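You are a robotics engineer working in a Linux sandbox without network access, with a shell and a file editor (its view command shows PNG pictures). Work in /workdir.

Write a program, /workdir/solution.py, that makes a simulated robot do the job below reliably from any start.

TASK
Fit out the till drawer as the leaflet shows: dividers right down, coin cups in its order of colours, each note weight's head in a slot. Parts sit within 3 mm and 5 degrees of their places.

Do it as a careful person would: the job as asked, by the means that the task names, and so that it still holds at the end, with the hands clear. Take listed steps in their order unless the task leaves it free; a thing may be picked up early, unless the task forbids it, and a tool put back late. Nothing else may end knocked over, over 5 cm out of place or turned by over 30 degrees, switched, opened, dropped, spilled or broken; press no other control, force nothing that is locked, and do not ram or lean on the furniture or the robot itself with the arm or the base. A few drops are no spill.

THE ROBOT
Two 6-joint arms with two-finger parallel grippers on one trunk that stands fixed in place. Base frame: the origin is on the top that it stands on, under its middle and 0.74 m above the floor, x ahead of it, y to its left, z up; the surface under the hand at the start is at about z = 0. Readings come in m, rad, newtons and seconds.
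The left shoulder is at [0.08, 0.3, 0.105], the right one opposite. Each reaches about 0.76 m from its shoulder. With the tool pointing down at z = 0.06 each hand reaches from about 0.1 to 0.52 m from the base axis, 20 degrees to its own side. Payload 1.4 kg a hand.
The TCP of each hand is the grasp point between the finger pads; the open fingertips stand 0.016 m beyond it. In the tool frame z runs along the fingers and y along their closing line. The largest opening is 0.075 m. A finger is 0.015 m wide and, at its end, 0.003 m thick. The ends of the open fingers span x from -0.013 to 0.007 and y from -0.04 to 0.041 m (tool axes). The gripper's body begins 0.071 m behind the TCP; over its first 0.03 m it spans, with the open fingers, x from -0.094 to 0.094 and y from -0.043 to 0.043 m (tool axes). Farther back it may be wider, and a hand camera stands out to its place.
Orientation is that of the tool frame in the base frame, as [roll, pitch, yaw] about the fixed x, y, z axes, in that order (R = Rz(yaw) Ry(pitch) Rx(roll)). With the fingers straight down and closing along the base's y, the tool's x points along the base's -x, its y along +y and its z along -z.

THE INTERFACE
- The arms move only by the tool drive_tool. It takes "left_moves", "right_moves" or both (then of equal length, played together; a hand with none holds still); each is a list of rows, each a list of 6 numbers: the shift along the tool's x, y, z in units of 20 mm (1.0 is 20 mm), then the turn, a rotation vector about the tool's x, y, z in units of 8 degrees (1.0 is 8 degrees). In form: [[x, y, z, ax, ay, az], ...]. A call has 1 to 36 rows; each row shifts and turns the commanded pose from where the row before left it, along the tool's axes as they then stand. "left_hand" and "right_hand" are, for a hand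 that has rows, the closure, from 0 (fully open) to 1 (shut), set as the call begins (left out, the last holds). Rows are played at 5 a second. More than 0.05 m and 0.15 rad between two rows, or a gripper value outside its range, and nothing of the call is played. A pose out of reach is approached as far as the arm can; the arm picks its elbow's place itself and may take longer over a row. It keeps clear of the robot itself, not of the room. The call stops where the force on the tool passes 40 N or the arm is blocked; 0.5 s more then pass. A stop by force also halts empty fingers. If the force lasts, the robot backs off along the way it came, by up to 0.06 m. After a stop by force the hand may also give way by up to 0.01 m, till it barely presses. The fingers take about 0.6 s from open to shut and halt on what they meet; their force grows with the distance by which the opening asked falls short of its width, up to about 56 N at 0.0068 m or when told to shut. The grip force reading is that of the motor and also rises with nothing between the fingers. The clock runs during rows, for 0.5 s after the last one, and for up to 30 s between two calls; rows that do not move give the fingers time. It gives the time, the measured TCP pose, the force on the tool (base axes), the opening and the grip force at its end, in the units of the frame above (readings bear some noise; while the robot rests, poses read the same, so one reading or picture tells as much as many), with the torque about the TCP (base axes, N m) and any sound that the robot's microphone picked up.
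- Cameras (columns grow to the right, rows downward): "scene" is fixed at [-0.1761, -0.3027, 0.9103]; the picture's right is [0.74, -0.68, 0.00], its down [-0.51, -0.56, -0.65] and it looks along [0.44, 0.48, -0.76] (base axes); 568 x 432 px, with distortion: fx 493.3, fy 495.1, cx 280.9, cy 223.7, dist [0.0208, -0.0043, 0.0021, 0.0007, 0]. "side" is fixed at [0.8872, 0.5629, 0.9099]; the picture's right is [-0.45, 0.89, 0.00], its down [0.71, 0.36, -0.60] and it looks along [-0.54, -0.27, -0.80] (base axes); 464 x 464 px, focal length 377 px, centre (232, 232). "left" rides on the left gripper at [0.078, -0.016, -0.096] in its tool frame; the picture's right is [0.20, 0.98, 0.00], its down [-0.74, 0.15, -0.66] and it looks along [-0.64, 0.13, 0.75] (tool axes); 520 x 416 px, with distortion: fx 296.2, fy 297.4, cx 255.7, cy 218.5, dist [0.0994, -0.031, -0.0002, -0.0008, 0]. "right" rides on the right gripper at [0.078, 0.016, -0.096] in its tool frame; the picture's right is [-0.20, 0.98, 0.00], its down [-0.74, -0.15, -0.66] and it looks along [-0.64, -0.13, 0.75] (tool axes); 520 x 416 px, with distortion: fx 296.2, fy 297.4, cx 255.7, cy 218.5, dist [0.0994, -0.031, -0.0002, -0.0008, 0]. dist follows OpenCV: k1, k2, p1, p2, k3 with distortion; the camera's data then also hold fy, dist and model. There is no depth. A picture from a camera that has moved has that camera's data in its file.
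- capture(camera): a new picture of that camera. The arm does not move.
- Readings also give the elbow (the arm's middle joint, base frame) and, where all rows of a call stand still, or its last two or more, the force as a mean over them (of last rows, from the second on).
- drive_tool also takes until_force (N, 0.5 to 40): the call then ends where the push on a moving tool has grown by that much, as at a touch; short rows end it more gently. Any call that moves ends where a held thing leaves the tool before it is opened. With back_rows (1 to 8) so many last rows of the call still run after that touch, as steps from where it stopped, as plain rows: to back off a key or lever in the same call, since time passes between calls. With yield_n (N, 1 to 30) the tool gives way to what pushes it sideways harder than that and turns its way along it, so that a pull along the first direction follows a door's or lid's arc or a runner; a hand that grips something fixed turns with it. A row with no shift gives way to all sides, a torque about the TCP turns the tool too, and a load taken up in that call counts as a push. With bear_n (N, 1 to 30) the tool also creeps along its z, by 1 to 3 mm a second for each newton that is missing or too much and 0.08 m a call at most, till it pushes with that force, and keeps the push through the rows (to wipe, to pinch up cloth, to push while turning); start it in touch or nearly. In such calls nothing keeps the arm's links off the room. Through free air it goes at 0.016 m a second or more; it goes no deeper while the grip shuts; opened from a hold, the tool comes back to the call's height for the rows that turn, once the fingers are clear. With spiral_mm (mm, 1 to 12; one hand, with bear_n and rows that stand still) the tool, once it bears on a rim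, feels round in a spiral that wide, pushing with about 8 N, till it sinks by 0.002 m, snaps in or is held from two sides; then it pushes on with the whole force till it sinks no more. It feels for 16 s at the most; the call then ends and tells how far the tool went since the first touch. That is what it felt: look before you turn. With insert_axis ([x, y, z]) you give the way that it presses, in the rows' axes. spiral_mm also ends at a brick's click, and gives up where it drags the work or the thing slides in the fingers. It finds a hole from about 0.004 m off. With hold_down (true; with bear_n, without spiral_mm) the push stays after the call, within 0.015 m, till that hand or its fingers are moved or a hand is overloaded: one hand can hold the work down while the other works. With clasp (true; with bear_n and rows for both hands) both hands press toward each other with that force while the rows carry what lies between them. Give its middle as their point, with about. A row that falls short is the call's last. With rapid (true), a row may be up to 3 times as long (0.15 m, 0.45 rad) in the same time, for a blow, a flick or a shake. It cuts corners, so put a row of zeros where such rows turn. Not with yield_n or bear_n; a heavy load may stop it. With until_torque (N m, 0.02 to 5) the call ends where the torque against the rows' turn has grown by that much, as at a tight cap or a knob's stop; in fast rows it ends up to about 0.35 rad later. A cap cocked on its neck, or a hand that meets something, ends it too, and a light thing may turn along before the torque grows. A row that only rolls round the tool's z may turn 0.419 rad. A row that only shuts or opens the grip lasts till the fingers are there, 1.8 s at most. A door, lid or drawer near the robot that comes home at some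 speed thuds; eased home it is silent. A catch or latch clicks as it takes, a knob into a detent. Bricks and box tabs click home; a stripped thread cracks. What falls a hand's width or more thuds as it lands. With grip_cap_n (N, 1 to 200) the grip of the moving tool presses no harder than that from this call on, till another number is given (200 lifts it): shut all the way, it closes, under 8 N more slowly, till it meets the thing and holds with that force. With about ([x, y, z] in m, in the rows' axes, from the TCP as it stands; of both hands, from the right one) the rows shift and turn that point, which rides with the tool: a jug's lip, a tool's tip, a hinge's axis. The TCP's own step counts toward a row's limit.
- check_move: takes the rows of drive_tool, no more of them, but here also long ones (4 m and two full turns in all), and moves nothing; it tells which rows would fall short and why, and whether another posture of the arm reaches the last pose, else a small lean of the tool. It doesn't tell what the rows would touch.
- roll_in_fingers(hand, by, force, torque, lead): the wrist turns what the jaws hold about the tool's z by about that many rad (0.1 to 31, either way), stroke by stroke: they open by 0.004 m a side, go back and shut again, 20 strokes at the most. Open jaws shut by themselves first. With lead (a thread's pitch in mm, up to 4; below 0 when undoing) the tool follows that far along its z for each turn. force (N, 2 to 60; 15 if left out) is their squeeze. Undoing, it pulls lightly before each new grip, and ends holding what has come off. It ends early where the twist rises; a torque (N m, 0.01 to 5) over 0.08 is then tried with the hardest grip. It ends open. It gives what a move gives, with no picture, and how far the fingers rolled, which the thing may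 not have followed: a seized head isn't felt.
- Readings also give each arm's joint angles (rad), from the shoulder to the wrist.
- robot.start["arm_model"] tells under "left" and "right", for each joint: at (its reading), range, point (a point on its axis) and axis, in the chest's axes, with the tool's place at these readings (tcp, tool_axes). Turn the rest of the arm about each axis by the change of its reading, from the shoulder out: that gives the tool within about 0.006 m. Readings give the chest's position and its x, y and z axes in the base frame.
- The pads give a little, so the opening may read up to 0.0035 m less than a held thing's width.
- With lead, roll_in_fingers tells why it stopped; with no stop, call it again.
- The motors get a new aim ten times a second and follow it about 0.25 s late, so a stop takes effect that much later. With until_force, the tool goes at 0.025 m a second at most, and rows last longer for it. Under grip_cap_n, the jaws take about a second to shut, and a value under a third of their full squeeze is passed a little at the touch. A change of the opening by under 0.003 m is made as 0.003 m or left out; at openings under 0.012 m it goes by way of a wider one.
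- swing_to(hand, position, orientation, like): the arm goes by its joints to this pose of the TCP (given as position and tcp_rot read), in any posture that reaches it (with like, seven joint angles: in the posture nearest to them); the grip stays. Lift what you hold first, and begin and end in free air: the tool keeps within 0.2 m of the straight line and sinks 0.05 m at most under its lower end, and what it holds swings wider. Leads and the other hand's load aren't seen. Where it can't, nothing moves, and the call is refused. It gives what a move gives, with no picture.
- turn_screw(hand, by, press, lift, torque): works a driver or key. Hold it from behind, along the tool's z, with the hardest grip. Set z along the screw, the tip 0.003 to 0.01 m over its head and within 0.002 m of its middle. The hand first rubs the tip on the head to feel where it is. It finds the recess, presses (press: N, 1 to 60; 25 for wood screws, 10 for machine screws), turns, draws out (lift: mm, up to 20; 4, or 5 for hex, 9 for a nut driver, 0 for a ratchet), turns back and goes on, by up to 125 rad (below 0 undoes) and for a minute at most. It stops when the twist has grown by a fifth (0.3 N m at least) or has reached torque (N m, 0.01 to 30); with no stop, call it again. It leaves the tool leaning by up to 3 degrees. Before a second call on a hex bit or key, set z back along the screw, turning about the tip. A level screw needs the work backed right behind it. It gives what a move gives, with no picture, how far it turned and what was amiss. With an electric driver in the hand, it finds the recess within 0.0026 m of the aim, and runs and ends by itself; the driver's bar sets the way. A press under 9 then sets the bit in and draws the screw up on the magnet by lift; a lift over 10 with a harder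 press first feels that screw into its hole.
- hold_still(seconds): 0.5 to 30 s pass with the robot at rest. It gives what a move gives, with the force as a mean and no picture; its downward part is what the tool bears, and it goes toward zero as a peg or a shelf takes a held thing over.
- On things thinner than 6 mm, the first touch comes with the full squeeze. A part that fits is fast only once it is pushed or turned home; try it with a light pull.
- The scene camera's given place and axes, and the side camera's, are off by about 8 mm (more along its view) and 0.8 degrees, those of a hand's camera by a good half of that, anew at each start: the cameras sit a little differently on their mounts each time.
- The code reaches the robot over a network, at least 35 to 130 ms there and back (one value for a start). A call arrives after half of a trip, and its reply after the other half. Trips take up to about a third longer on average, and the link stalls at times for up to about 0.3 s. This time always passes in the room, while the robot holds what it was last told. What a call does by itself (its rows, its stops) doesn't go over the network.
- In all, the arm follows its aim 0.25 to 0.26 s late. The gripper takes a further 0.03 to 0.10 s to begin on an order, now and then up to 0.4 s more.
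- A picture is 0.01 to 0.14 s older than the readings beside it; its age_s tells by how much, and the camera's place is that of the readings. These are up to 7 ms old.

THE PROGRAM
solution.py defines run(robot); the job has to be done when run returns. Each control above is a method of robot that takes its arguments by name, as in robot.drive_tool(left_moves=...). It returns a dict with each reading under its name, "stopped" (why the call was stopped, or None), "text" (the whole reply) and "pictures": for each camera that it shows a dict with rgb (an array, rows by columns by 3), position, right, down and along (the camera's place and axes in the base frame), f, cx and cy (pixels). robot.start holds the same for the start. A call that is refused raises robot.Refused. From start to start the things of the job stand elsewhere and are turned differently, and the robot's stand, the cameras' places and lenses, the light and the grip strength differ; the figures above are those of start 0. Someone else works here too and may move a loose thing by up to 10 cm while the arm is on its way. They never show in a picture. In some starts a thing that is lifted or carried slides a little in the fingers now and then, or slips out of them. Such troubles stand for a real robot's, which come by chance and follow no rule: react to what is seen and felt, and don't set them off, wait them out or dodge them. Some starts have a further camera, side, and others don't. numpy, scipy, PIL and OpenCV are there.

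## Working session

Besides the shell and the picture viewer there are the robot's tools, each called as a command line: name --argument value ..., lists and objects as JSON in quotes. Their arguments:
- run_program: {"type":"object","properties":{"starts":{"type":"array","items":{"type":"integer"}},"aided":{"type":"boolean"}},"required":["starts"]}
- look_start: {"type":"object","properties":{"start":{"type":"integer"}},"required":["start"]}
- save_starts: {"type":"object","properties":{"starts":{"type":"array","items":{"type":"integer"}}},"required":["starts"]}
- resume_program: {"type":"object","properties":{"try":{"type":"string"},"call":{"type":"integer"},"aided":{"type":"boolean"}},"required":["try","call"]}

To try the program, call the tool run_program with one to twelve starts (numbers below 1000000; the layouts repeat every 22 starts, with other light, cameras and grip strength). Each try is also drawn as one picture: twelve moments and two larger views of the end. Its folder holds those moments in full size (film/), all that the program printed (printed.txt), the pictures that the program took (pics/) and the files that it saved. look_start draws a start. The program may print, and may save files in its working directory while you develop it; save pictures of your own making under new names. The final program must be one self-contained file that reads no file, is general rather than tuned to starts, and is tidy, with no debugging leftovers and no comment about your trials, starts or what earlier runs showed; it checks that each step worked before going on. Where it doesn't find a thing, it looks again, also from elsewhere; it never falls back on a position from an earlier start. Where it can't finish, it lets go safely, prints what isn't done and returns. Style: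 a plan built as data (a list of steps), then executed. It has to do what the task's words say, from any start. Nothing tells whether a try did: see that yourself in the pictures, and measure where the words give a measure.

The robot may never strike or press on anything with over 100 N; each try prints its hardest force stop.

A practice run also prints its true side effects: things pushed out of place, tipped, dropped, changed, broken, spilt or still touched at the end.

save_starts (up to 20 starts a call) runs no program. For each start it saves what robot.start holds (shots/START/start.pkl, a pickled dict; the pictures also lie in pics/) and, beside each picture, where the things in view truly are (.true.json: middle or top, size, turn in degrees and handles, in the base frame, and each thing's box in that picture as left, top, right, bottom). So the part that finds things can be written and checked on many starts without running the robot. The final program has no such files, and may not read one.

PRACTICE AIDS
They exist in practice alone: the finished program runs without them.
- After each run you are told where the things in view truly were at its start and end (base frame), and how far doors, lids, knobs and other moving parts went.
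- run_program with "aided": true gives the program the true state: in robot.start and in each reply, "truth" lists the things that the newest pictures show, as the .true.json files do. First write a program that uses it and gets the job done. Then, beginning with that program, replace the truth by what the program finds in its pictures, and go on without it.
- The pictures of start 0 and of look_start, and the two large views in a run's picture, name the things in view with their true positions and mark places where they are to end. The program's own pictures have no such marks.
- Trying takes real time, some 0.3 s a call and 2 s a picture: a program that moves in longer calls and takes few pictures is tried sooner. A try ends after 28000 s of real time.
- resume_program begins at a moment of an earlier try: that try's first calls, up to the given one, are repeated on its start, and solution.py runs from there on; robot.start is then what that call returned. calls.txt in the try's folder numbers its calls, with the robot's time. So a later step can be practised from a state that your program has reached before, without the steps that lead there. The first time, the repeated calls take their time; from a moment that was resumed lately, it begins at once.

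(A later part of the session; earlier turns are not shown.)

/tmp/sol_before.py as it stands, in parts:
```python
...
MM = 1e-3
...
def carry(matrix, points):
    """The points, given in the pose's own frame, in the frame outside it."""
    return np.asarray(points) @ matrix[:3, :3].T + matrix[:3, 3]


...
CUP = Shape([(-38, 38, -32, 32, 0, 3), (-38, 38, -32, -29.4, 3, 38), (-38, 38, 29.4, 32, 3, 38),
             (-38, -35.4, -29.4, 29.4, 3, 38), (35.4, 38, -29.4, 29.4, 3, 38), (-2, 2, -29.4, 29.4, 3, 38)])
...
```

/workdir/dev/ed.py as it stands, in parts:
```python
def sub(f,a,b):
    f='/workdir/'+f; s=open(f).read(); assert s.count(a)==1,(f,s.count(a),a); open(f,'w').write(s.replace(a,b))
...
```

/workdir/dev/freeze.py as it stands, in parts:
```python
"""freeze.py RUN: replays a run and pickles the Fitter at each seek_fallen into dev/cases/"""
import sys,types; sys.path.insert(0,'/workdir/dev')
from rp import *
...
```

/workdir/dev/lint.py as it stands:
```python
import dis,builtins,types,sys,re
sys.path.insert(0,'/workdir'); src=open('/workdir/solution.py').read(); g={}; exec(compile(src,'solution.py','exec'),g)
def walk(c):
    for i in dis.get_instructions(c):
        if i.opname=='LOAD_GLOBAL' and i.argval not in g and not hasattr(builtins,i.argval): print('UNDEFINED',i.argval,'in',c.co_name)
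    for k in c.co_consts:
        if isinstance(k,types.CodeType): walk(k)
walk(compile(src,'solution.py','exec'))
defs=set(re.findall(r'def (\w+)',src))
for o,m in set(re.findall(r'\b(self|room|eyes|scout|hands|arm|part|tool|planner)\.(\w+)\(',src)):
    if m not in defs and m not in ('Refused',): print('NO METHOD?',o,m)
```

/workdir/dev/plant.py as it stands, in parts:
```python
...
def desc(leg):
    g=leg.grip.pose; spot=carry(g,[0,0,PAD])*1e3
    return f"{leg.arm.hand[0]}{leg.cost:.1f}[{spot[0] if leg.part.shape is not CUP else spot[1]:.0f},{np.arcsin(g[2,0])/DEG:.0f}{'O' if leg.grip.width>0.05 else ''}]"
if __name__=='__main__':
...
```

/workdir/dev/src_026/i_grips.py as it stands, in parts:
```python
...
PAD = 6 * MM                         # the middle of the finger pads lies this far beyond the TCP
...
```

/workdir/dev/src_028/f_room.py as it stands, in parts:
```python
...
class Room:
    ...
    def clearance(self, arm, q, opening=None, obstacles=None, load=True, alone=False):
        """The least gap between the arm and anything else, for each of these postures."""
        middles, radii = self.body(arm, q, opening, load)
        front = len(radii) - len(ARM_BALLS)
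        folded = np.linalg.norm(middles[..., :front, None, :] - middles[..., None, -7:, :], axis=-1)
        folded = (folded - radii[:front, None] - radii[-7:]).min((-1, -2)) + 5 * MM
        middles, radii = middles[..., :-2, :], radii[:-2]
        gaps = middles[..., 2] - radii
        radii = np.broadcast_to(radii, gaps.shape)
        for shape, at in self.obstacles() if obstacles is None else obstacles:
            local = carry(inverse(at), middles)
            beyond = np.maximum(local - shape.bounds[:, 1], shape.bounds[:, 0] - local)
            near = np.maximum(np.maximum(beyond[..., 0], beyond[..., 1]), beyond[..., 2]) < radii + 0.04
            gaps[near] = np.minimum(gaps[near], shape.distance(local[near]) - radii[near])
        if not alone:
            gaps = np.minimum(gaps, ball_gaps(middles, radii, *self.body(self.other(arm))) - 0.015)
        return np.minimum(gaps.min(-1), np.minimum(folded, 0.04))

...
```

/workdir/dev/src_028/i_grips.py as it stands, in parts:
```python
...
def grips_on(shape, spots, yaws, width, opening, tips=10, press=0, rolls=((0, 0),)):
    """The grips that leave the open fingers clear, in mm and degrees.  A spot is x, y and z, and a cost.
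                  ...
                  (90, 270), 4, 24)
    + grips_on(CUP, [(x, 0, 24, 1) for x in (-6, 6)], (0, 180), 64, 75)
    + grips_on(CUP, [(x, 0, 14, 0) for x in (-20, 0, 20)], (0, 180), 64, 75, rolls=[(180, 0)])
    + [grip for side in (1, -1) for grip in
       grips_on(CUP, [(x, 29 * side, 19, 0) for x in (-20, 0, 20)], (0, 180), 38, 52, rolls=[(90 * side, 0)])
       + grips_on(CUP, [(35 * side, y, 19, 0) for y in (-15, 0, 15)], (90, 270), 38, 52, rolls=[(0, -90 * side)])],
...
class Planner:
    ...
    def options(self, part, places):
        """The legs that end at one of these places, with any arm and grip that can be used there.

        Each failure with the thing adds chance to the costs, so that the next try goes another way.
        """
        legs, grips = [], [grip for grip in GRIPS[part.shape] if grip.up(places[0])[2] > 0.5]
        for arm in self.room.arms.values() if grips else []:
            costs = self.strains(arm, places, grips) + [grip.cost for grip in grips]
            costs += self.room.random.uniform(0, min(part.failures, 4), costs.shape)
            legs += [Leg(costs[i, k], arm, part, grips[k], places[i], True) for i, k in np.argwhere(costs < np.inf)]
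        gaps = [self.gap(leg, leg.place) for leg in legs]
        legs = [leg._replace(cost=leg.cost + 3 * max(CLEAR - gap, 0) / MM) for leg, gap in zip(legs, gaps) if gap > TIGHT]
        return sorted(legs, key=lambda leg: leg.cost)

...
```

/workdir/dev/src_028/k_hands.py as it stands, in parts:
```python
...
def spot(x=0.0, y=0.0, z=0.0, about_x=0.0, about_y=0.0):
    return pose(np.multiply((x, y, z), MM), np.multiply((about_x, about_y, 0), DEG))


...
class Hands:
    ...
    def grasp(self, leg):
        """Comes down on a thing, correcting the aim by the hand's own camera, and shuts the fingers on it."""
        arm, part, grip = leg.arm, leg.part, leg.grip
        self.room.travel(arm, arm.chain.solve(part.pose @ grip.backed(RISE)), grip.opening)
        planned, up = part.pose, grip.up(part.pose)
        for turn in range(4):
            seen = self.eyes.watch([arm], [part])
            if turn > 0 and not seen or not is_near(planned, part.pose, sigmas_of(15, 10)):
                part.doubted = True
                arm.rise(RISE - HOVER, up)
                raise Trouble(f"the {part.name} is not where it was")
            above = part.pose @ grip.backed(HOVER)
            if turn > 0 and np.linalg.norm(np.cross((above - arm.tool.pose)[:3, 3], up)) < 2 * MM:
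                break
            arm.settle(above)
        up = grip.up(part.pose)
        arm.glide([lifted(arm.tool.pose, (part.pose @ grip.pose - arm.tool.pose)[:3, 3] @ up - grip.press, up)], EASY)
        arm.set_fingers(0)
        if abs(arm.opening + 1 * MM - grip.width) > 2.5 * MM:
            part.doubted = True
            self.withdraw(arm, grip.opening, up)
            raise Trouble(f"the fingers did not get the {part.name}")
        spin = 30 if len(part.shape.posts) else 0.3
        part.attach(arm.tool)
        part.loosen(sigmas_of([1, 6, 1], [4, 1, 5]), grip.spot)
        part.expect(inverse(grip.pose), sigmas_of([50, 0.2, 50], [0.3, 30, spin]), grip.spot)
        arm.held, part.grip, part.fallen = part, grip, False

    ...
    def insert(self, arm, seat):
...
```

```bash
cd /workdir; export OMP_NUM_THREADS=1 OPENBLAS_NUM_THREADS=1; cat > /tmp/e6.py <<'EOF'
import sys; sys.path.insert(0,'/workdir/dev')
from ed import *
sub('dev/plant.py','spot=carry(g,[0,0,PAD])*1e3','spot=leg.grip.spot[:3,3]*1e3')
sub('dev/plant.py',"{'O' if leg.grip.width>0.05 else ''}","{'O' if leg.grip.width>0.05 else 'W' if leg.grip.width<.003 else ''}{'AIR' if leg.taker else ''}")
sub('src/f_room.py','.min((-1, -2)) + 5 * MM','.min((-1, -2))')
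sub('src/i_grips.py','min(part.failures, 4)','2 * part.failures')
sub('src/i_grips.py','''    + grips_on(CUP, [(x, 0, 24, 1) for x in (-6, 6)], (0, 180), 64, 75)
''','''    + grips_on(CUP, [(x, 0, 24, 1) for x in (-6, 6)], (0, 180), 64, 75)
    + grips_on(CUP, [(x, y, 29, 2) for x in (-19, 19) for y in (-30.7, 30.7)], (0, 180), 2.6, 20)
    + grips_on(CUP, [(x, 0, 29, 2) for x in (-36.7, 36.7)], (90, 270), 2.6, 20)
''')
sub('src/k_hands.py','> 2.5 * MM:\n            part.doubted','> min(2.5 * MM, grip.width / 2):\n            part.doubted')
EOF
python /tmp/e6.py; ./build.sh dev/rec.py dev/inst.py dev/fault.py; (python dev/plant.py 0 1 > /tmp/p0.txt 2>&1 & python dev/plant.py 1 1 > /tmp/p1.txt 2>&1; wait); sort -n /tmp/p0.txt /tmp/p1.txt
```

```text
0 46s l2.9[-22,-32] | l1.0[0,-16] l1.1[0,-16] l1.5[0,-24] | l0.9[0,-8] l0.9[0,-8] l1.7[5,-16] r5.0[0,-16]>l0.9[0,-8] | l1.4[0,-24] l2.2[0,-32] r5.5[0,-16]>l1.0[0,-16] r6.3[0,-32]>l0.9[0,-16] | 
1 45s l4.4[-42,-24] | l1.1[0,-16] l1.4[-15,-16] l2.1[0,-24] | l1.0[0,-16] l2.3[0,-32] l4.7[5,8] r6.6[0,-0]>l2.2[15,8] | l1.1[0,-16] l1.5[0,-24] r5.1[0,-16]>l0.9[0,-16] r7.8[0,-48]>l0.9[0,-16] | 
2 17s l1.5[-22,-24] | l1.3[0,-24] l4.5[-75,-32] l6.3[15,-0]>r1.0[0,-16] | r0.9[0,-8] r1.1[0,-16] r1.6[-5,-0] r2.5[-15,8] | r0.9[0,-16] r1.3[0,-16] r1.9[0,-32] r7.7[0,-48]>r1.1[0,-16] | 
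3 47s l1.4[-22,16] | l0.9[0,-8] l1.0[0,-16] l1.1[0,-16] | r1.1[0,-16] r2.2[0,-24] l2.9[-5,-0] r6.0[0,-8]>l1.5[5,-0] | r1.4[0,-24] r5.4[0,-16]>l0.9[0,-8] r7.0[0,-40]>l0.9[0,-16] r8.0[0,-48]>l1.1[0,-16] | 
4 63s l1.4[-22,-16] | l1.2[0,-8] l1.4[0,-8] l1.9[0,-8] | l1.1[5,-8] l1.3[0,-16] l1.8[0,-24] r5.5[0,-8]>l1.3[0,-16] | l1.1[0,-16] r6.1[0,-32]>l1.0[0,-8] l6.8[0,-40]>l1.0[0,-16] r7.1[0,-40]>l1.2[0,-8] | 
5 32s l1.1[22,-16] | l0.9[0,-16] l0.9[0,-16] l1.1[0,-16] | r0.9[0,-8] r1.7[5,-0] r6.4[0,-8]>l0.9[0,-8] r7.1[0,-0O]>r1.6[0,-24] | r1.1[0,-16] r1.6[0,-24] r3.3[0,-24] r6.7[0,-24]>l0.9[0,-16] | 
6 37s l1.1[22,-16] | l0.9[0,-16] l0.9[0,-16] l1.0[0,-16] | r0.9[0,-8] r1.1[0,-8] r7.8[0,8O]>r2.0[0,-24] r7.5[0,-8]>l2.5[0,-24] | r1.1[0,-16] r1.3[0,-16] r2.1[0,-32] r6.9[0,-16]>l1.6[0,-24] | 
7 52s l1.1[22,-16] | l0.9[0,-8] l0.9[0,-16] l1.0[0,-16] | r1.1[0,-8] l2.3[-5,-16] r6.9[0,-8O]>l1.2[0,-16] r8.2[0,-8]>l3.4[-5,8] | r1.0[0,-16] r1.5[0,-24] l3.0[0,-32] r8.1[0,-48]>l1.1[0,-16] | 
8 15s l1.5[-22,-16] | l1.3[0,-16] r2.6[-15,-24] r5.7[-75,-24] | r0.9[0,-8] r1.0[0,-8] r1.2[0,-16] r1.5[-5,-0] | r1.1[0,-16] r1.4[0,-16] r1.8[0,-32] r5.9[0,-24]>r1.1[0,-16] | 
9 44s l1.4[-22,-16] | l0.9[0,-16] l0.9[0,-16] l1.0[0,-16] | r1.2[0,-16] l2.5[-5,-0] r2.8[0,-32] r6.7[0,-8]>l2.1[-5,-0] | r1.2[0,-16] r2.1[0,-32] r5.4[0,-8]>l1.1[0,-16] r5.7[0,-16]>l0.9[0,-8] | 
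10 22s l1.5[22,-24] | l1.1[0,-8] l1.2[0,-8] l1.4[0,-16] | l1.2[5,-0] l1.6[0,-8] l3.7[-5,-32] r3.9[5,-40] | l0.9[0,-16] l1.4[0,-24] l1.9[0,-32] r6.7[0,-40]>l0.9[0,-8] | 
11 15s l1.1[22,-16] | l1.1[15,-8] l1.7[30,-8] l3.3[50,-24] | r1.0[0,-8] r1.0[0,-8] r1.7[0,-16] r2.9[-15,8] | r0.9[0,-16] r0.9[0,-16] r1.5[0,-24] r2.1[0,-32] | 
12 34s l1.9[-22,-16] | l0.9[0,-16] l1.0[0,-16] l1.1[0,-16] | l0.9[0,-16] l0.9[0,-8] l1.8[-5,-24] r5.1[0,-16]>l0.9[0,-8] | l1.4[0,-24] l2.5[0,-32] l2.6[0,-32] r7.3[0,-40]>l1.2[0,-16] | 
13 49s l1.3[22,-16] | l0.9[0,-16] l0.9[0,-16] l1.0[0,-16] | l1.1[0,-16] l3.1[-10,-8] r5.9[0,-8]>l1.2[5,-0] l8.4[0,-48O]>l0.9[0,-8] | r1.4[0,-24] r2.4[0,-32] r5.4[0,-16]>l0.9[0,-16] r5.9[0,-24]>l0.9[0,-16] | 
14 26s l1.3[22,-16] | l0.9[0,-8] l1.0[0,-16] l1.0[0,-16] | r1.0[0,-16] r3.9[0,-32] l4.9[-15,-48] r7.7[0,-8]>l3.1[5,8] | r1.3[0,-24] r2.0[0,-32] l3.4[0,-32] r5.6[0,-16]>l1.1[0,-16] | 
15 30s l1.6[-22,-24] | l1.4[0,-24] r4.0[-75,-24] r6.3[-75,-40] | r0.9[0,-8] r1.1[0,-8] r1.1[0,-8] r1.3[-5,-0] | r0.9[0,-16] r1.2[0,-16] r6.5[0,-32]>r1.1[0,-16] r6.9[0,-40]>r1.2[0,-16] | 
16 44s l1.3[-22,-16] | l1.1[0,-8] l1.3[0,-8] l1.5[0,-16] | l1.1[5,-8] l1.2[0,-16] l1.5[0,-16] l2.4[5,-24] | l1.9[0,-32] l2.0[0,-32] r5.3[0,-16]>l0.9[0,-8] r6.2[0,-32]>l1.0[0,-8] | 
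17 34s l2.6[-22,-24] | l1.0[0,-16] l1.2[-15,-16] l1.4[0,-24] | l1.0[0,-16] l1.3[5,-0] l3.0[-5,-0] r5.6[-5,8]>l0.9[0,-16] | l1.4[0,-24] l1.5[0,-24] l1.8[0,-24] r6.5[0,-32]>l0.9[0,-16] | 
18 42s l1.3[22,-16] | l0.9[0,-8] l1.0[0,-8] l1.1[0,-16] | r1.0[0,-16] r1.5[0,-16] r4.4[-5,-40] r6.6[0,-8]>l2.0[-5,-0] | r1.6[0,-24] r2.6[0,-32] r5.9[0,-24]>l0.9[0,-16] r6.5[0,-32]>l0.9[0,-8] | 
19 52s l1.2[-22,-16] | l0.9[0,-16] l0.9[0,-16] l1.0[0,-16] | r1.0[0,-8] r1.7[0,-8] l2.5[-5,-32] r7.0[0,-8]>l2.2[-5,-0] | r1.1[0,-16] r2.3[0,-24] r5.8[0,-16]>l1.0[0,-16] r6.1[0,-16]>l1.0[0,-16] | 
20 58s l2.0[-22,16] | l4.4[-75,-8] l6.7[0,-16]>l1.4[0,-0] l6.8[0,-16]>l1.4[0,-0] | l0.9[0,-16] l1.1[0,-16] l1.9[-5,-24] r5.0[0,-16]>l0.9[0,-16] | l2.8[0,-32] r3.7[0,-32] r6.6[0,-32]>l0.9[0,-16] l7.2[0,-40]>l1.1[0,-8] | 
21 29s l2.1[-22,-24] | l1.0[0,-16] l1.2[0,-16] l1.8[0,-24] | l1.0[0,-16] l2.2[0,-32] l2.2[-15,8] r9.3[0,-16]>l5.1[-5,8] | l1.8[0,-24] l2.2[0,-32] r2.4[0,-32] r7.7[0,-48]>l0.9[0,-16] | 
```

```bash
cd /workdir; ls; cat build.sh; wc -l src/*; ls runs | tail -n 20
```

```text
build.sh
dev
pics
runs
shots
solution.py
src
start0
#!/bin/bash
cd /workdir; cat src/*.py "$@" > solution.py; cp solution.py dev/sol.py
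python dev/lint.py
   121 src/a_geometry.py
   181 src/b_parts.py
   134 src/c_kinematics.py
   155 src/d_estimate.py
   148 src/e_arm.py
   246 src/f_room.py
   296 src/g_vision.py
   229 src/h_eyes.py
   194 src/i_grips.py
   155 src/j_scout.py
   225 src/k_hands.py
   139 src/l_job.py
  2223 total
025_start7
025_start8
025_start9
026_start67
026_start68
026_start69
026_start70
026_start76
026_start77
026_start83
026_start84
026_start85
026_start86
026_start87
026_start88
027_start88
028_start10
028_start13
028_start16
028_start5
```

```bash
cd /workdir; cat src/a_geometry.py src/b_parts.py src/c_kinematics.py
```

```text
"""Fit out the till drawer: dividers, coin cups and note weights, as the leaflet shows.

The arms are soft and their readings are off by degrees, so all fine work is guided by the
hand cameras.  Edge models of the parts are fitted to every picture, and one Kalman filter
keeps the poses of the parts, the errors of the arms and the places of the cameras.
Lengths are in metres and angles in radians; poses are 4 x 4 matrices.
"""
import contextlib
import copy
import itertools
from collections import namedtuple

import cv2
import numpy as np
from scipy.spatial.transform import Rotation

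MM = 1e-3
DEG = np.pi / 180
UP = (0, 0, 1)
HANDS = ("left", "right")


class Trouble(Exception):
    """A step did not work."""


class Hopeless(Trouble):
    """A step did not work, and trying again will not help."""


# ---------------------------------------------------------------- poses

def pose(position=(0, 0, 0), turn=(0, 0, 0)):
    """The pose with this position and this rotation vector."""
    matrix = np.eye(4)
    matrix[:3, :3] = cv2.Rodrigues(np.array(turn, float))[0]
    matrix[:3, 3] = position
    return matrix


def flat_pose(x, y, yaw=0.0, z=0.0):
    return pose((x, y, z), (0, 0, yaw))


def pose_of(rotation, position):
    matrix = np.eye(4)
    matrix[:3, :3] = Rotation.from_matrix(rotation).as_matrix()
    matrix[:3, 3] = position
    return matrix


def inverse(matrix):
    out = np.zeros_like(matrix)
    back = np.swapaxes(matrix[..., :3, :3], -1, -2)
    out[..., :3, :3] = back
    out[..., :3, 3] = -(back @ matrix[..., :3, 3:])[..., 0]
    out[..., 3, 3] = 1
    return out


def carry(matrix, points):
    """The points, given in the pose's own frame, in the frame outside it."""
    return np.asarray(points) @ matrix[:3, :3].T + matrix[:3, 3]


def from_twist(twist):
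    return pose(twist[:3], twist[3:])


def to_twist(matrix):
    return np.r_[matrix[:3, 3], Rotation.from_matrix(matrix[:3, :3]).as_rotvec()]


def is_near(first, second, tolerance):
    return (np.abs(to_twist(inverse(first) @ second)) < tolerance).all()


def adjoint(matrix):
    """Takes a small shift and turn from the pose's own frame to the frame outside it."""
    out = np.zeros((6, 6))
    out[:3, :3] = out[3:, 3:] = matrix[:3, :3]
    out[:3, 3:] = np.cross(matrix[:3, 3], matrix[:3, :3].T).T
    return out


def turns(axis, angles):
    """Rotation matrices about one coordinate axis, for an array of angles."""
    angles = np.asarray(angles, float)
    out = np.zeros(angles.shape + (3, 3))
    i, j = (axis + 1) % 3, (axis + 2) % 3
    out[..., axis, axis] = 1
    out[..., i, i] = out[..., j, j] = np.cos(angles)
    out[..., j, i] = np.sin(angles)
    out[..., i, j] = -np.sin(angles)
    return out


def yaw_of(matrix):
    return np.arctan2(matrix[1, 0], matrix[0, 0])


def wrap(angle):
    return (angle + np.pi) % (2 * np.pi) - np.pi


def unit(vector):
    return vector / (np.linalg.norm(vector, axis=-1, keepdims=True) + 1e-12)


def lifted(matrix, height, up=UP):
    out = np.array(matrix)
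    out[..., :3, 3] += np.multiply(height, up)
    return out


def in_batches(function, items, size):
    """The function's values for an array of items, worked out a few at a time to save memory."""
    return np.concatenate([function(items[first:first + size]) for first in range(0, max(len(items), 1), size)])


HALF_TURN = flat_pose(0, 0, np.pi)


# ---------------------------------------------------------------- the things of the job

Edges = namedtuple("Edges", "points ways faces length")


class Shape:
    """A body made of boxes and upright posts, given in millimetres, with samples of its edges.

    A box is (x0, x1, y0, y1, z0, z1) and a post (x, y, radius, z0, z1).  Each edge sample has
    a point, the edge's direction, and the ways that lead from it over its two faces.  The solid
    is a coarser set of boxes to keep clear of; the patches are boxes for each of its paints.  Other
    things may stand on its floor, which then does not hide their lower edges.
    """

    def __init__(self, boxes, posts=(), solid=None, patches=None, spacing=2.0, floor=-1.0):
        self.floor = floor
        self.boxes = np.array(boxes, float).reshape(-1, 3, 2) * MM
        self.posts = np.array(posts, float).reshape(-1, 5) * MM
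        around = [[(x - r, x + r), (y - r, y + r), (z0, z1)] for x, y, r, z0, z1 in self.posts]
        self.solid = np.array(list(self.boxes) + around) if solid is None else np.reshape(solid, (-1, 3, 2)) * MM
        self.patches = [np.reshape(patch, (-1, 3, 2)) * MM for patch in patches or [boxes]]
        self.bounds = np.stack([self.solid[..., 0].min(0), self.solid[..., 1].max(0)], -1)
        self.corners = np.array(list(itertools.product(*self.bounds)))
        self.middle = self.bounds.mean(1)
        self.radius = np.linalg.norm(self.corners[0] - self.middle)
        self.sharp = self.sample_edges(spacing * MM)
        self.levers = np.sqrt(self.sharp.points.var(0).sum() - self.sharp.points.var(0))      # about each axis

    def holds(self, points):
        spans = points[:, None, :, None] - self.boxes
        return ((spans[..., 0] > 0) & (spans[..., 1] < 0)).all(2).any(1)

    def sample_edges(self, spacing):
        """Samples the edges that stand out, leaving out the seams between boxes."""
        rows = []
        for box, axis, i, j in itertools.product(self.boxes, range(3), (0, 1), (0, 1)):
            way, first, second = np.eye(3)[[axis, (axis + 1) % 3, (axis + 2) % 3]]
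            size = box[axis, 1] - box[axis, 0]
            count = max(1, round(size / spacing))
            points = (np.outer(box[axis, 0] + (np.arange(count) + 0.5) * size / count, way)
                      + first * box[:, i] + second * box[:, j])
            filled = sum(self.holds(points + 0.2 * MM * (a * first + b * second)).astype(int)
                         for a in (-1, 1) for b in (-1, 1))
            rows += [np.r_[point, way, first * (1 - 2 * i), second * (1 - 2 * j), size / count]
                     for point in points[filled == 1]]
        rows = np.array(rows)
        return Edges(rows[:, :3], rows[:, 3:6], rows[:, 6:12].reshape(-1, 2, 3), rows[:, 12])

    def edges(self, eye):
        """The sharp edges, and the outlines of the posts as they are seen from this point."""
        parts = [self.sharp]
        for x, y, radius, low, high in self.posts:
            toward = np.arctan2(eye[1] - y, eye[0] - x)
            count = 10
            share = (np.arange(count) + 0.5) / count
            up = np.tile([0.0, 0.0, 1.0], (count, 1))
            for side in (-1, 1):
                out = turns(2, np.full(count, toward + side * np.pi / 2))[..., 0]
                points = [x, y, 0] + radius * out + up * (low + share * (high - low))[:, None]
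                parts.append(Edges(points, up, np.stack([-out, -out], 1), np.full(count, (high - low) / count)))
            rim = turns(2, toward + np.pi * (0.6 + 0.8 * share))
            parts.append(Edges([x, y, high] + (radius - 0.4 * MM) * rim[..., 0], rim[..., 1],
                               np.stack([-rim[..., 0]] * 2, 1), np.full(count, 0.8 * np.pi * radius / count)))
        return Edges(*map(np.concatenate, zip(*parts)))

    def hides(self, eye, points):
        """Whether the body stands between the eye and each point."""
        rays = points - eye
        reach = np.linalg.norm(rays, axis=1)
        rays = rays / reach[:, None] + 1e-12
        reach = reach - 0.6 * MM
        cuts = (self.boxes - eye[:, None])[None] / rays[:, None, :, None]
        enter = np.minimum(cuts[..., 0], cuts[..., 1]).max(2)
        leave = np.maximum(cuts[..., 0], cuts[..., 1]).min(2)
        hidden = ((leave > enter + 1e-5) & (enter < reach[:, None]) & (leave > 0)).any(1)
        for x, y, radius, low, high in self.posts:
            offset = eye[:2] - (x, y)
            flat, near = (rays[:, :2] ** 2).sum(1), rays[:, :2] @ offset
            square = near ** 2 - flat * (offset @ offset - (radius - 0.5 * MM) ** 2)
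            half = np.sqrt(np.maximum(square, 0))
            ends = np.sort((np.array([low, high]) - eye[2]) / rays[:, 2:], 1)
            enter, leave = np.maximum((-near - half) / flat, ends[:, 0]), np.minimum((half - near) / flat, ends[:, 1])
            hidden |= (leave > enter) & (enter < reach) & (leave > 0)
        return hidden

    def distance(self, points):
        """From each point to the body; below zero inside it."""
        solid = self.solid
        beyond = np.abs(points[..., None, :] - solid.mean(2)) - (solid[..., 1] - solid[..., 0]) / 2
        return (np.linalg.norm(np.maximum(beyond, 0), axis=-1) + np.minimum(beyond.max(-1), 0)).min(-1)


def between(half, gaps):
    """The stretches from -half to half that the gaps, each a (middle, width), leave."""
    ends = [-half] + [middle + side * width / 2 for middle, width in sorted(gaps) for side in (-1, 1)] + [half]
    return list(zip(ends[::2], ends[1::2]))


CROSSINGS = (-84, 0, 84)             # the short dividers' places along the drawer, in mm
BAYS = (-126, -42, 42, 126)          # the middles of the compartments between them
LONG_AT = -43                        # the long divider's place across the drawer
RACK_SLOTS = (-75, -25, 25, 75)
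FLOOR, RIM = 8 * MM, 60 * MM         # the drawer's floor and the top of its walls
DIVIDER_HEIGHT = 46 * MM


def drawer_shape():
    """The origin is under the middle of the inside; y runs from the green front to the back."""
    grooves = [(x, 7) for x in CROSSINGS]
    boxes = [(-185, 185, -140, -124, 0, 66), (-177, 177, -124, 134, 0, 8), (-177, 177, -124, -118, 8, 60),
             (-177, 177, 127.5, 134, 8, 60), (-177, -171, -118, 112, 8, 60), (171, 177, -118, 112, 8, 60)]
    boxes += [(*x, -118, -112, 8, 60) for x in between(171, grooves)]
    boxes += [(*x, *y, 8, 60) for x in ((-171, -165), (165, 171)) for y in between(112, [(LONG_AT, 7)])]
    boxes += [(*x, 112, 118, 8, 60) for x in between(177, grooves + [(x, 7.4) for x in BAYS])]
    boxes += [(*x, 118, 127.5, 8, 60) for x in between(177, [(x, 15.4) for x in BAYS])]
    solid = boxes[:2] + [(-177, 177, -124, -112, 0, 60), (-177, 177, 112, 134, 0, 60), (-177, -165, -124, 134, 0, 60),
                         (165, 177, -124, 134, 0, 60), (-12, 12, -162, -140, 0, 46)]
    return Shape(boxes, solid=solid, patches=[boxes[:1], boxes[1:]], spacing=3, floor=FLOOR)


def divider_shape(half, notches, low, high):
    """Along x, standing on z = 0; the notches are cut between the heights low and high."""
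    whole = (high, 46) if low == 0 else (0, low)
    boxes = [(-half, half, -3, 3, *whole)] + [(*x, -3, 3, low, high) for x in between(half, notches)]
    return Shape(boxes, solid=[(-half, half, -3, 3, 0, 46)])


DRAWER = drawer_shape()
RACK = Shape([(-95, 95, -80, 80, 0, 6)] + [(*x, -80, 80, 6, 18) for x in between(95, [(x, 8) for x in RACK_SLOTS])],
             solid=[(-95, 95, -80, 80, 0, 18)], spacing=3)
LONG = divider_shape(169, [(x, 8) for x in CROSSINGS], 22.5, 46)
SHORT = divider_shape(116, [(LONG_AT, 7)], 0, 23.4)
CUP = Shape([(-38, 38, -32, 32, 0, 3), (-38, 38, -32, -29.4, 3, 38), (-38, 38, 29.4, 32, 3, 38),
             (-38, -35.4, -29.4, 29.4, 3, 38), (35.4, 38, -29.4, 29.4, 3, 38), (-2, 2, -29.4, 29.4, 3, 38)])
WEIGHT = Shape([(-7.4, 7.4, -54.8, 38.7, 0, 5.1), (-2, 2, 33.7, 38.7, 5.1, 17.5), (-2, 2, 38.7, 49, 0, 17.5),
                (-6, 6, 49, 54.7, 0, 17.5)], posts=[(0, 0, 3.5, 5.1, 21.5), (0, 0, 6, 21.5, 41.5)], spacing=1.5)
LEAFLET = Shape([(-210, 210, 0, 1, 0, 298), (64, 188, -0.5, 0, 26, 114)],          # the sheet and its plan view
                solid=[(-212, 212, -4, 4, -12, 302), (-212, 212, 0, 175, -12, 200)], spacing=4,
                patches=[[(x0, x1, -1, -0.6, z0, z1) for x0, x1, z0, z1 in areas] for areas in (
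                    [(10, 200, 272, 292), (-200, 200, 141, 151), (-200, -100, 6, 20), (-190, 200, 225, 238)],
                    [(66, 186, 56, 112), (-55, 20, 70, 95), (-175, -122, 178, 200)])])
LEAFLET_LEAN = pose((0, 0, 10 * MM), (-30 * DEG, 0, 0))
PLAN_CUPS = [(x * MM, 0, 40 * MM) for x in (81.7, 111.7, 141.7, 171.7)]            # where the plan shows the cups


def lying(shape, about_x=0, about_y=0):
    """The pose of a thing that is turned by so many degrees and laid on the table."""
    turned = pose(turn=np.multiply((about_x, about_y, 0), DEG))
    corners = carry(turned, shape.corners)
    return pose(-np.r_[corners[:, :2].mean(0), corners[:, 2].min()]) @ turned


# How a dropped thing may come to rest.
RESTS = {LONG: [lying(LONG, angle) for angle in (0, 45, 90)],
         SHORT: [lying(SHORT, angle) for angle in (0, 45, -45, 90, -90)],
         CUP: [lying(CUP, *roll) for roll in ((0, 0), (90, 0), (0, 90), (180, 0))],
         WEIGHT: [lying(WEIGHT, 0, angle) for angle in (0, 90, -90)]}

# Colours against the table's: a line through (log red/green, log blue/green), its width, and the log brightness.
Paint = namedtuple("Paint", "line width levels")
PAINTS = {
    "table": Paint([(-0.02, 0.03), (0.02, -0.03)], 0.04, (-1.2, 0.6)),
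    "wood": Paint([(0.17, -0.28), (0.42, -0.57)], 0.065, (-1.0, 1.2)),
    "green": Paint([(-0.14, -0.22), (0.0, -0.24)], 0.07, (-1.6, 0.4)),
    "walnut": Paint([(0.24, -0.26), (0.43, -0.55)], 0.07, (-2.0, -0.1)),
    "birch": Paint([(0.16, -0.28), (0.24, -0.36)], 0.05, (-0.6, 0.9)),
    "brass": Paint([(0.06, -0.12), (0.12, -0.42), (0.27, -0.65), (0.38, -1.0)], 0.09, (-1.4, 1.5)),
    "red": Paint([(0.5, -0.12), (1.6, -0.45)], 0.14, (-2.6, 0.5)),
    "yellow": Paint([(0.25, -0.6), (0.33, -1.1), (0.45, -1.9)], 0.1, (-2.0, 0.5)),
    "blue": Paint([(-0.14, 0.24), (-0.6, 0.55)], 0.07, (-2.2, 0.1)),
    "white": Paint([(0.08, -0.1), (0.15, -0.2)], 0.045, (-1.0, 1.2)),
}
CUP_COLOURS = ("red", "yellow", "blue", "white")

# The places in the drawer.
LONG_SEAT = flat_pose(0, LONG_AT * MM, 0, FLOOR)
SHORT_SEATS = [flat_pose(x * MM, 0, np.pi / 2, FLOOR) for x in CROSSINGS]
CUP_SEATS = [flat_pose(x * MM, -79 * MM, 0, FLOOR) for x in BAYS]
WEIGHT_SEATS = [flat_pose(x * MM, 70.9 * MM, 0, FLOOR) for x in BAYS]

# ---------------------------------------------------------------- the arms' kinematics

JOINTS = [0, 1, 3, 4, 5, 6]          # the third of the seven readings is no joint
LINK_MASSES = (1.5, 1.0, 0.5, 0.4, 0.9)
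Frames = namedtuple("Frames", "tool points axes link")


class Chain:
    """One arm: base yaw, three pitch joints, wrist yaw and roll.  Works on arrays of postures."""

    def __init__(self, start, hand):
        model = start["arm_model"][hand]
        at = np.array(model["at"])[JOINTS]
        points = np.array(model["point"])[JOINTS] + start["chest position"]
        axes = unit(np.array(model["axis"])[JOINTS])
        self.limits = np.array(model["range"])[JOINTS]
        self.sense = np.sign(axes[0, 2])
        self.base = np.array([points[0, 0], points[0, 1], points[1, 2]])
        self.reach_out = np.linalg.norm(points[1] - self.base)
        upper, fore = points[2] - points[1], points[3] - points[2]
        self.upper, self.fore = np.linalg.norm(upper), np.linalg.norm(fore)
        self.bend = at[2] - np.arccos(unit(upper) @ unit(fore))
        along = unit(np.cross(axes[4], axes[3])) * self.sense
        self.wrist = (points[4] - points[3]) @ along
        tcp = np.array(model["tcp"]) + start["chest position"]
        self.tip = np.array(model["tool_axes"]) @ (tcp - points[3] - self.wrist * along)
        self.tip[1] = 0
        self.upright = np.eye(3)

    def mounted(self, mount):
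        """The same arm with its base at this pose."""
        chain = copy.copy(self)
        chain.base, chain.upright = mount[:3, 3], mount[:3, :3]
        return chain

    def frames(self, q):
        """The tool's pose, a point and the axis of each joint, and the axes of the wrist link."""
        q = np.asarray(q, float)
        heading = self.upright @ turns(2, self.sense * q[..., 0])
        out, across, up = heading[..., 0], heading[..., 1], heading[..., 2]

        def leaning(angle):
            return np.sin(angle)[..., None] * out + np.cos(angle)[..., None] * up

        shoulder = self.base + self.reach_out * out
        elbow = shoulder + self.upper * leaning(q[..., 1])
        wrist = elbow + self.fore * leaning(q[..., 1] + q[..., 2] - self.bend)
        link = heading @ turns(1, q[..., 1:4].sum(-1))
        centre = wrist + self.wrist * link[..., 2]
        hand = link @ turns(0, self.sense * (q[..., 4] - np.pi / 2)) @ turns(2, self.sense * q[..., 5])
        tool = np.zeros(q.shape[:-1] + (4, 4))
        tool[..., :3, :3], tool[..., :3, 3], tool[..., 3, 3] = hand, centre + hand @ self.tip, 1
        points = np.stack([self.base + 0 * out, shoulder, elbow, wrist, centre, centre], -2)
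        axes = np.stack([self.sense * up, across, across, across,
                         self.sense * link[..., 0], self.sense * hand[..., 2]], -2)
        return Frames(tool, points, axes, link)

    def tool(self, q):
        return self.frames(q).tool

    def solve(self, tool):
        """The postures for these tool poses; NaN where the arm is too short."""
        centre = (tool[..., :3, 3] - tool[..., :3, :3] @ self.tip - self.base) @ self.upright
        yaw = np.arctan2(centre[..., 1], centre[..., 0])
        local = turns(2, -yaw) @ self.upright.T @ tool[..., :3, :3]
        pitch = np.arctan2(local[..., 0, 2], local[..., 2, 2]) % (2 * np.pi)
        out = np.hypot(centre[..., 0], centre[..., 1]) - self.reach_out - self.wrist * np.sin(pitch)
        up = centre[..., 2] - self.wrist * np.cos(pitch)
        cosine = (out ** 2 + up ** 2 - self.upper ** 2 - self.fore ** 2) / (2 * self.upper * self.fore)
        knee = np.where(np.abs(cosine) < 1, np.arccos(np.clip(cosine, -1, 1)), np.nan)
        shoulder = np.arctan2(out, up) - np.arctan2(self.fore * np.sin(knee), self.upper + self.fore * cosine)
        elbow = knee + self.bend
        return np.stack([self.sense * yaw, shoulder, elbow, pitch - shoulder - elbow,
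                         np.pi / 2 - self.sense * np.arcsin(np.clip(local[..., 1, 2], -1, 1)),
                         self.sense * np.arctan2(local[..., 1, 0], local[..., 1, 1])], -1)

    def jacobian(self, q):
        """The tool's shift and turn, in its own axes, for a small turn of each joint."""
        frames = self.frames(q)
        back = frames.tool[:3, :3].T
        return np.vstack([back @ np.cross(frames.axes, frames.tool[:3, 3] - frames.points).T,
                          back @ frames.axes.T])

    def load(self, q):
        """The torque of the arm's own weight on each joint."""
        frames = self.frames(q)
        joints = frames.points
        palm = frames.tool[..., :3, 3] + frames.tool[..., :3, :3] @ np.array([-0.03, 0, -0.1])
        middles = [(joints[..., i, :] + joints[..., i + 1, :]) / 2 for i in (1, 2, 3)]
        torque = np.zeros(np.shape(q))
        for last, (mass, middle) in enumerate(zip(LINK_MASSES, middles + [joints[..., 4, :], palm]), 2):
            moments = np.cross(middle[..., None, :] - joints[..., :last, :], [0, 0, -9.81 * mass])
            torque[..., :last] += (moments * frames.axes[..., :last, :]).sum(-1)
        return torque

    def margin(self, q):
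        """How far the postures are from the joints' ends, a straight elbow, and the camera meeting the shoulder."""
        frames = self.frames(q)
        camera = frames.tool[..., :3, :] @ np.array([0.082, 0, -0.104, 1])
        rooms = [np.minimum(q - self.limits[:, 0], self.limits[:, 1] - q).min(-1), (q[..., 2] - self.bend - 0.25) / 2,
                 8 * (np.linalg.norm(camera - frames.points[..., 1, :], axis=-1) - 0.073)]
        return np.nan_to_num(np.min(rooms, 0), nan=-1.0)

    def balls(self, q, opening):
        """The middles of the balls that enclose the fingers, the hand and the arm."""
        frames = self.frames(q)
        joints, tool = frames.points, frames.tool
        local = HAND_BALLS[:, :3] * [1, -self.sense, 1] + np.outer(HAND_BALLS[:, 4], [0, -self.sense * opening / 2, 0])
        hand = local @ np.swapaxes(tool[..., :3, :3], -1, -2) + tool[..., None, :3, 3]
        base, shoulder, elbow, wrist, centre = (joints[..., i, :] for i in range(5))
        forearm = (frames.link @ turns(1, -np.asarray(q)[..., 3]))[..., 2] * self.fore * np.cos(self.bend)
        motor = centre - 0.085 * frames.link[..., 0]
        ends = np.stack([base * [1, 1, 0], shoulder, elbow, wrist - forearm, wrist, centre, motor], -2)
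        link, share = ARM_BALLS[:, 0].astype(int), ARM_BALLS[:, 1:2]
        return np.concatenate([hand, ends[..., link, :] * (1 - share) + ends[..., link + 1, :] * share], -2)


def hand_balls():
    """Rows of x, y, z and radius in the left tool's frame, and the side to which the ball opens."""
    finger = [(13, 3, (-3, 3)), (7, 4, (-8, -2, 4)), (0, 5.5, (-13, -5, 3)), (-10, 8, (-20, -9, 1)),
              (-22, 11, (-28, -14, -1)), (-38, 15, (-44, -24, -4)), (-56, 18, (-78, -54, -30, -6)),
              (-72, 21, (-76, -44, -12))]
    rows = [(x, side * 0.85 * radius, z, radius, side) for z, radius, xs in finger for x in xs for side in (-1, 1)]
    rows += [(-44, 0, z, 38, 0) for z in (-95, -130, -165)]
    rows += [(0, 0, -120, 18, 0), (25, -5, -125, 18, 0), (50, -10, -122, 18, 0), (82, -17, -104, 30, 0)]
    return np.array(rows, float) * [MM, MM, MM, MM, 1]


HAND_BALLS = hand_balls()
ARM_BALLS = np.array([(link, share, radius) for link, radius, shares in (
    (5, 0.038, [0.5, 1]), (4, 0.042, [0.5, 1]), (3, 0.042, np.linspace(0.2, 1, 5)), (2, 0.05, [0.7]),
    (1, 0.045, np.linspace(1, 0, 6)), (0, 0.05, [0.45])) for share in shares])
BALL_RADII = np.r_[HAND_BALLS[:, 3], ARM_BALLS[:, 2]]
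```

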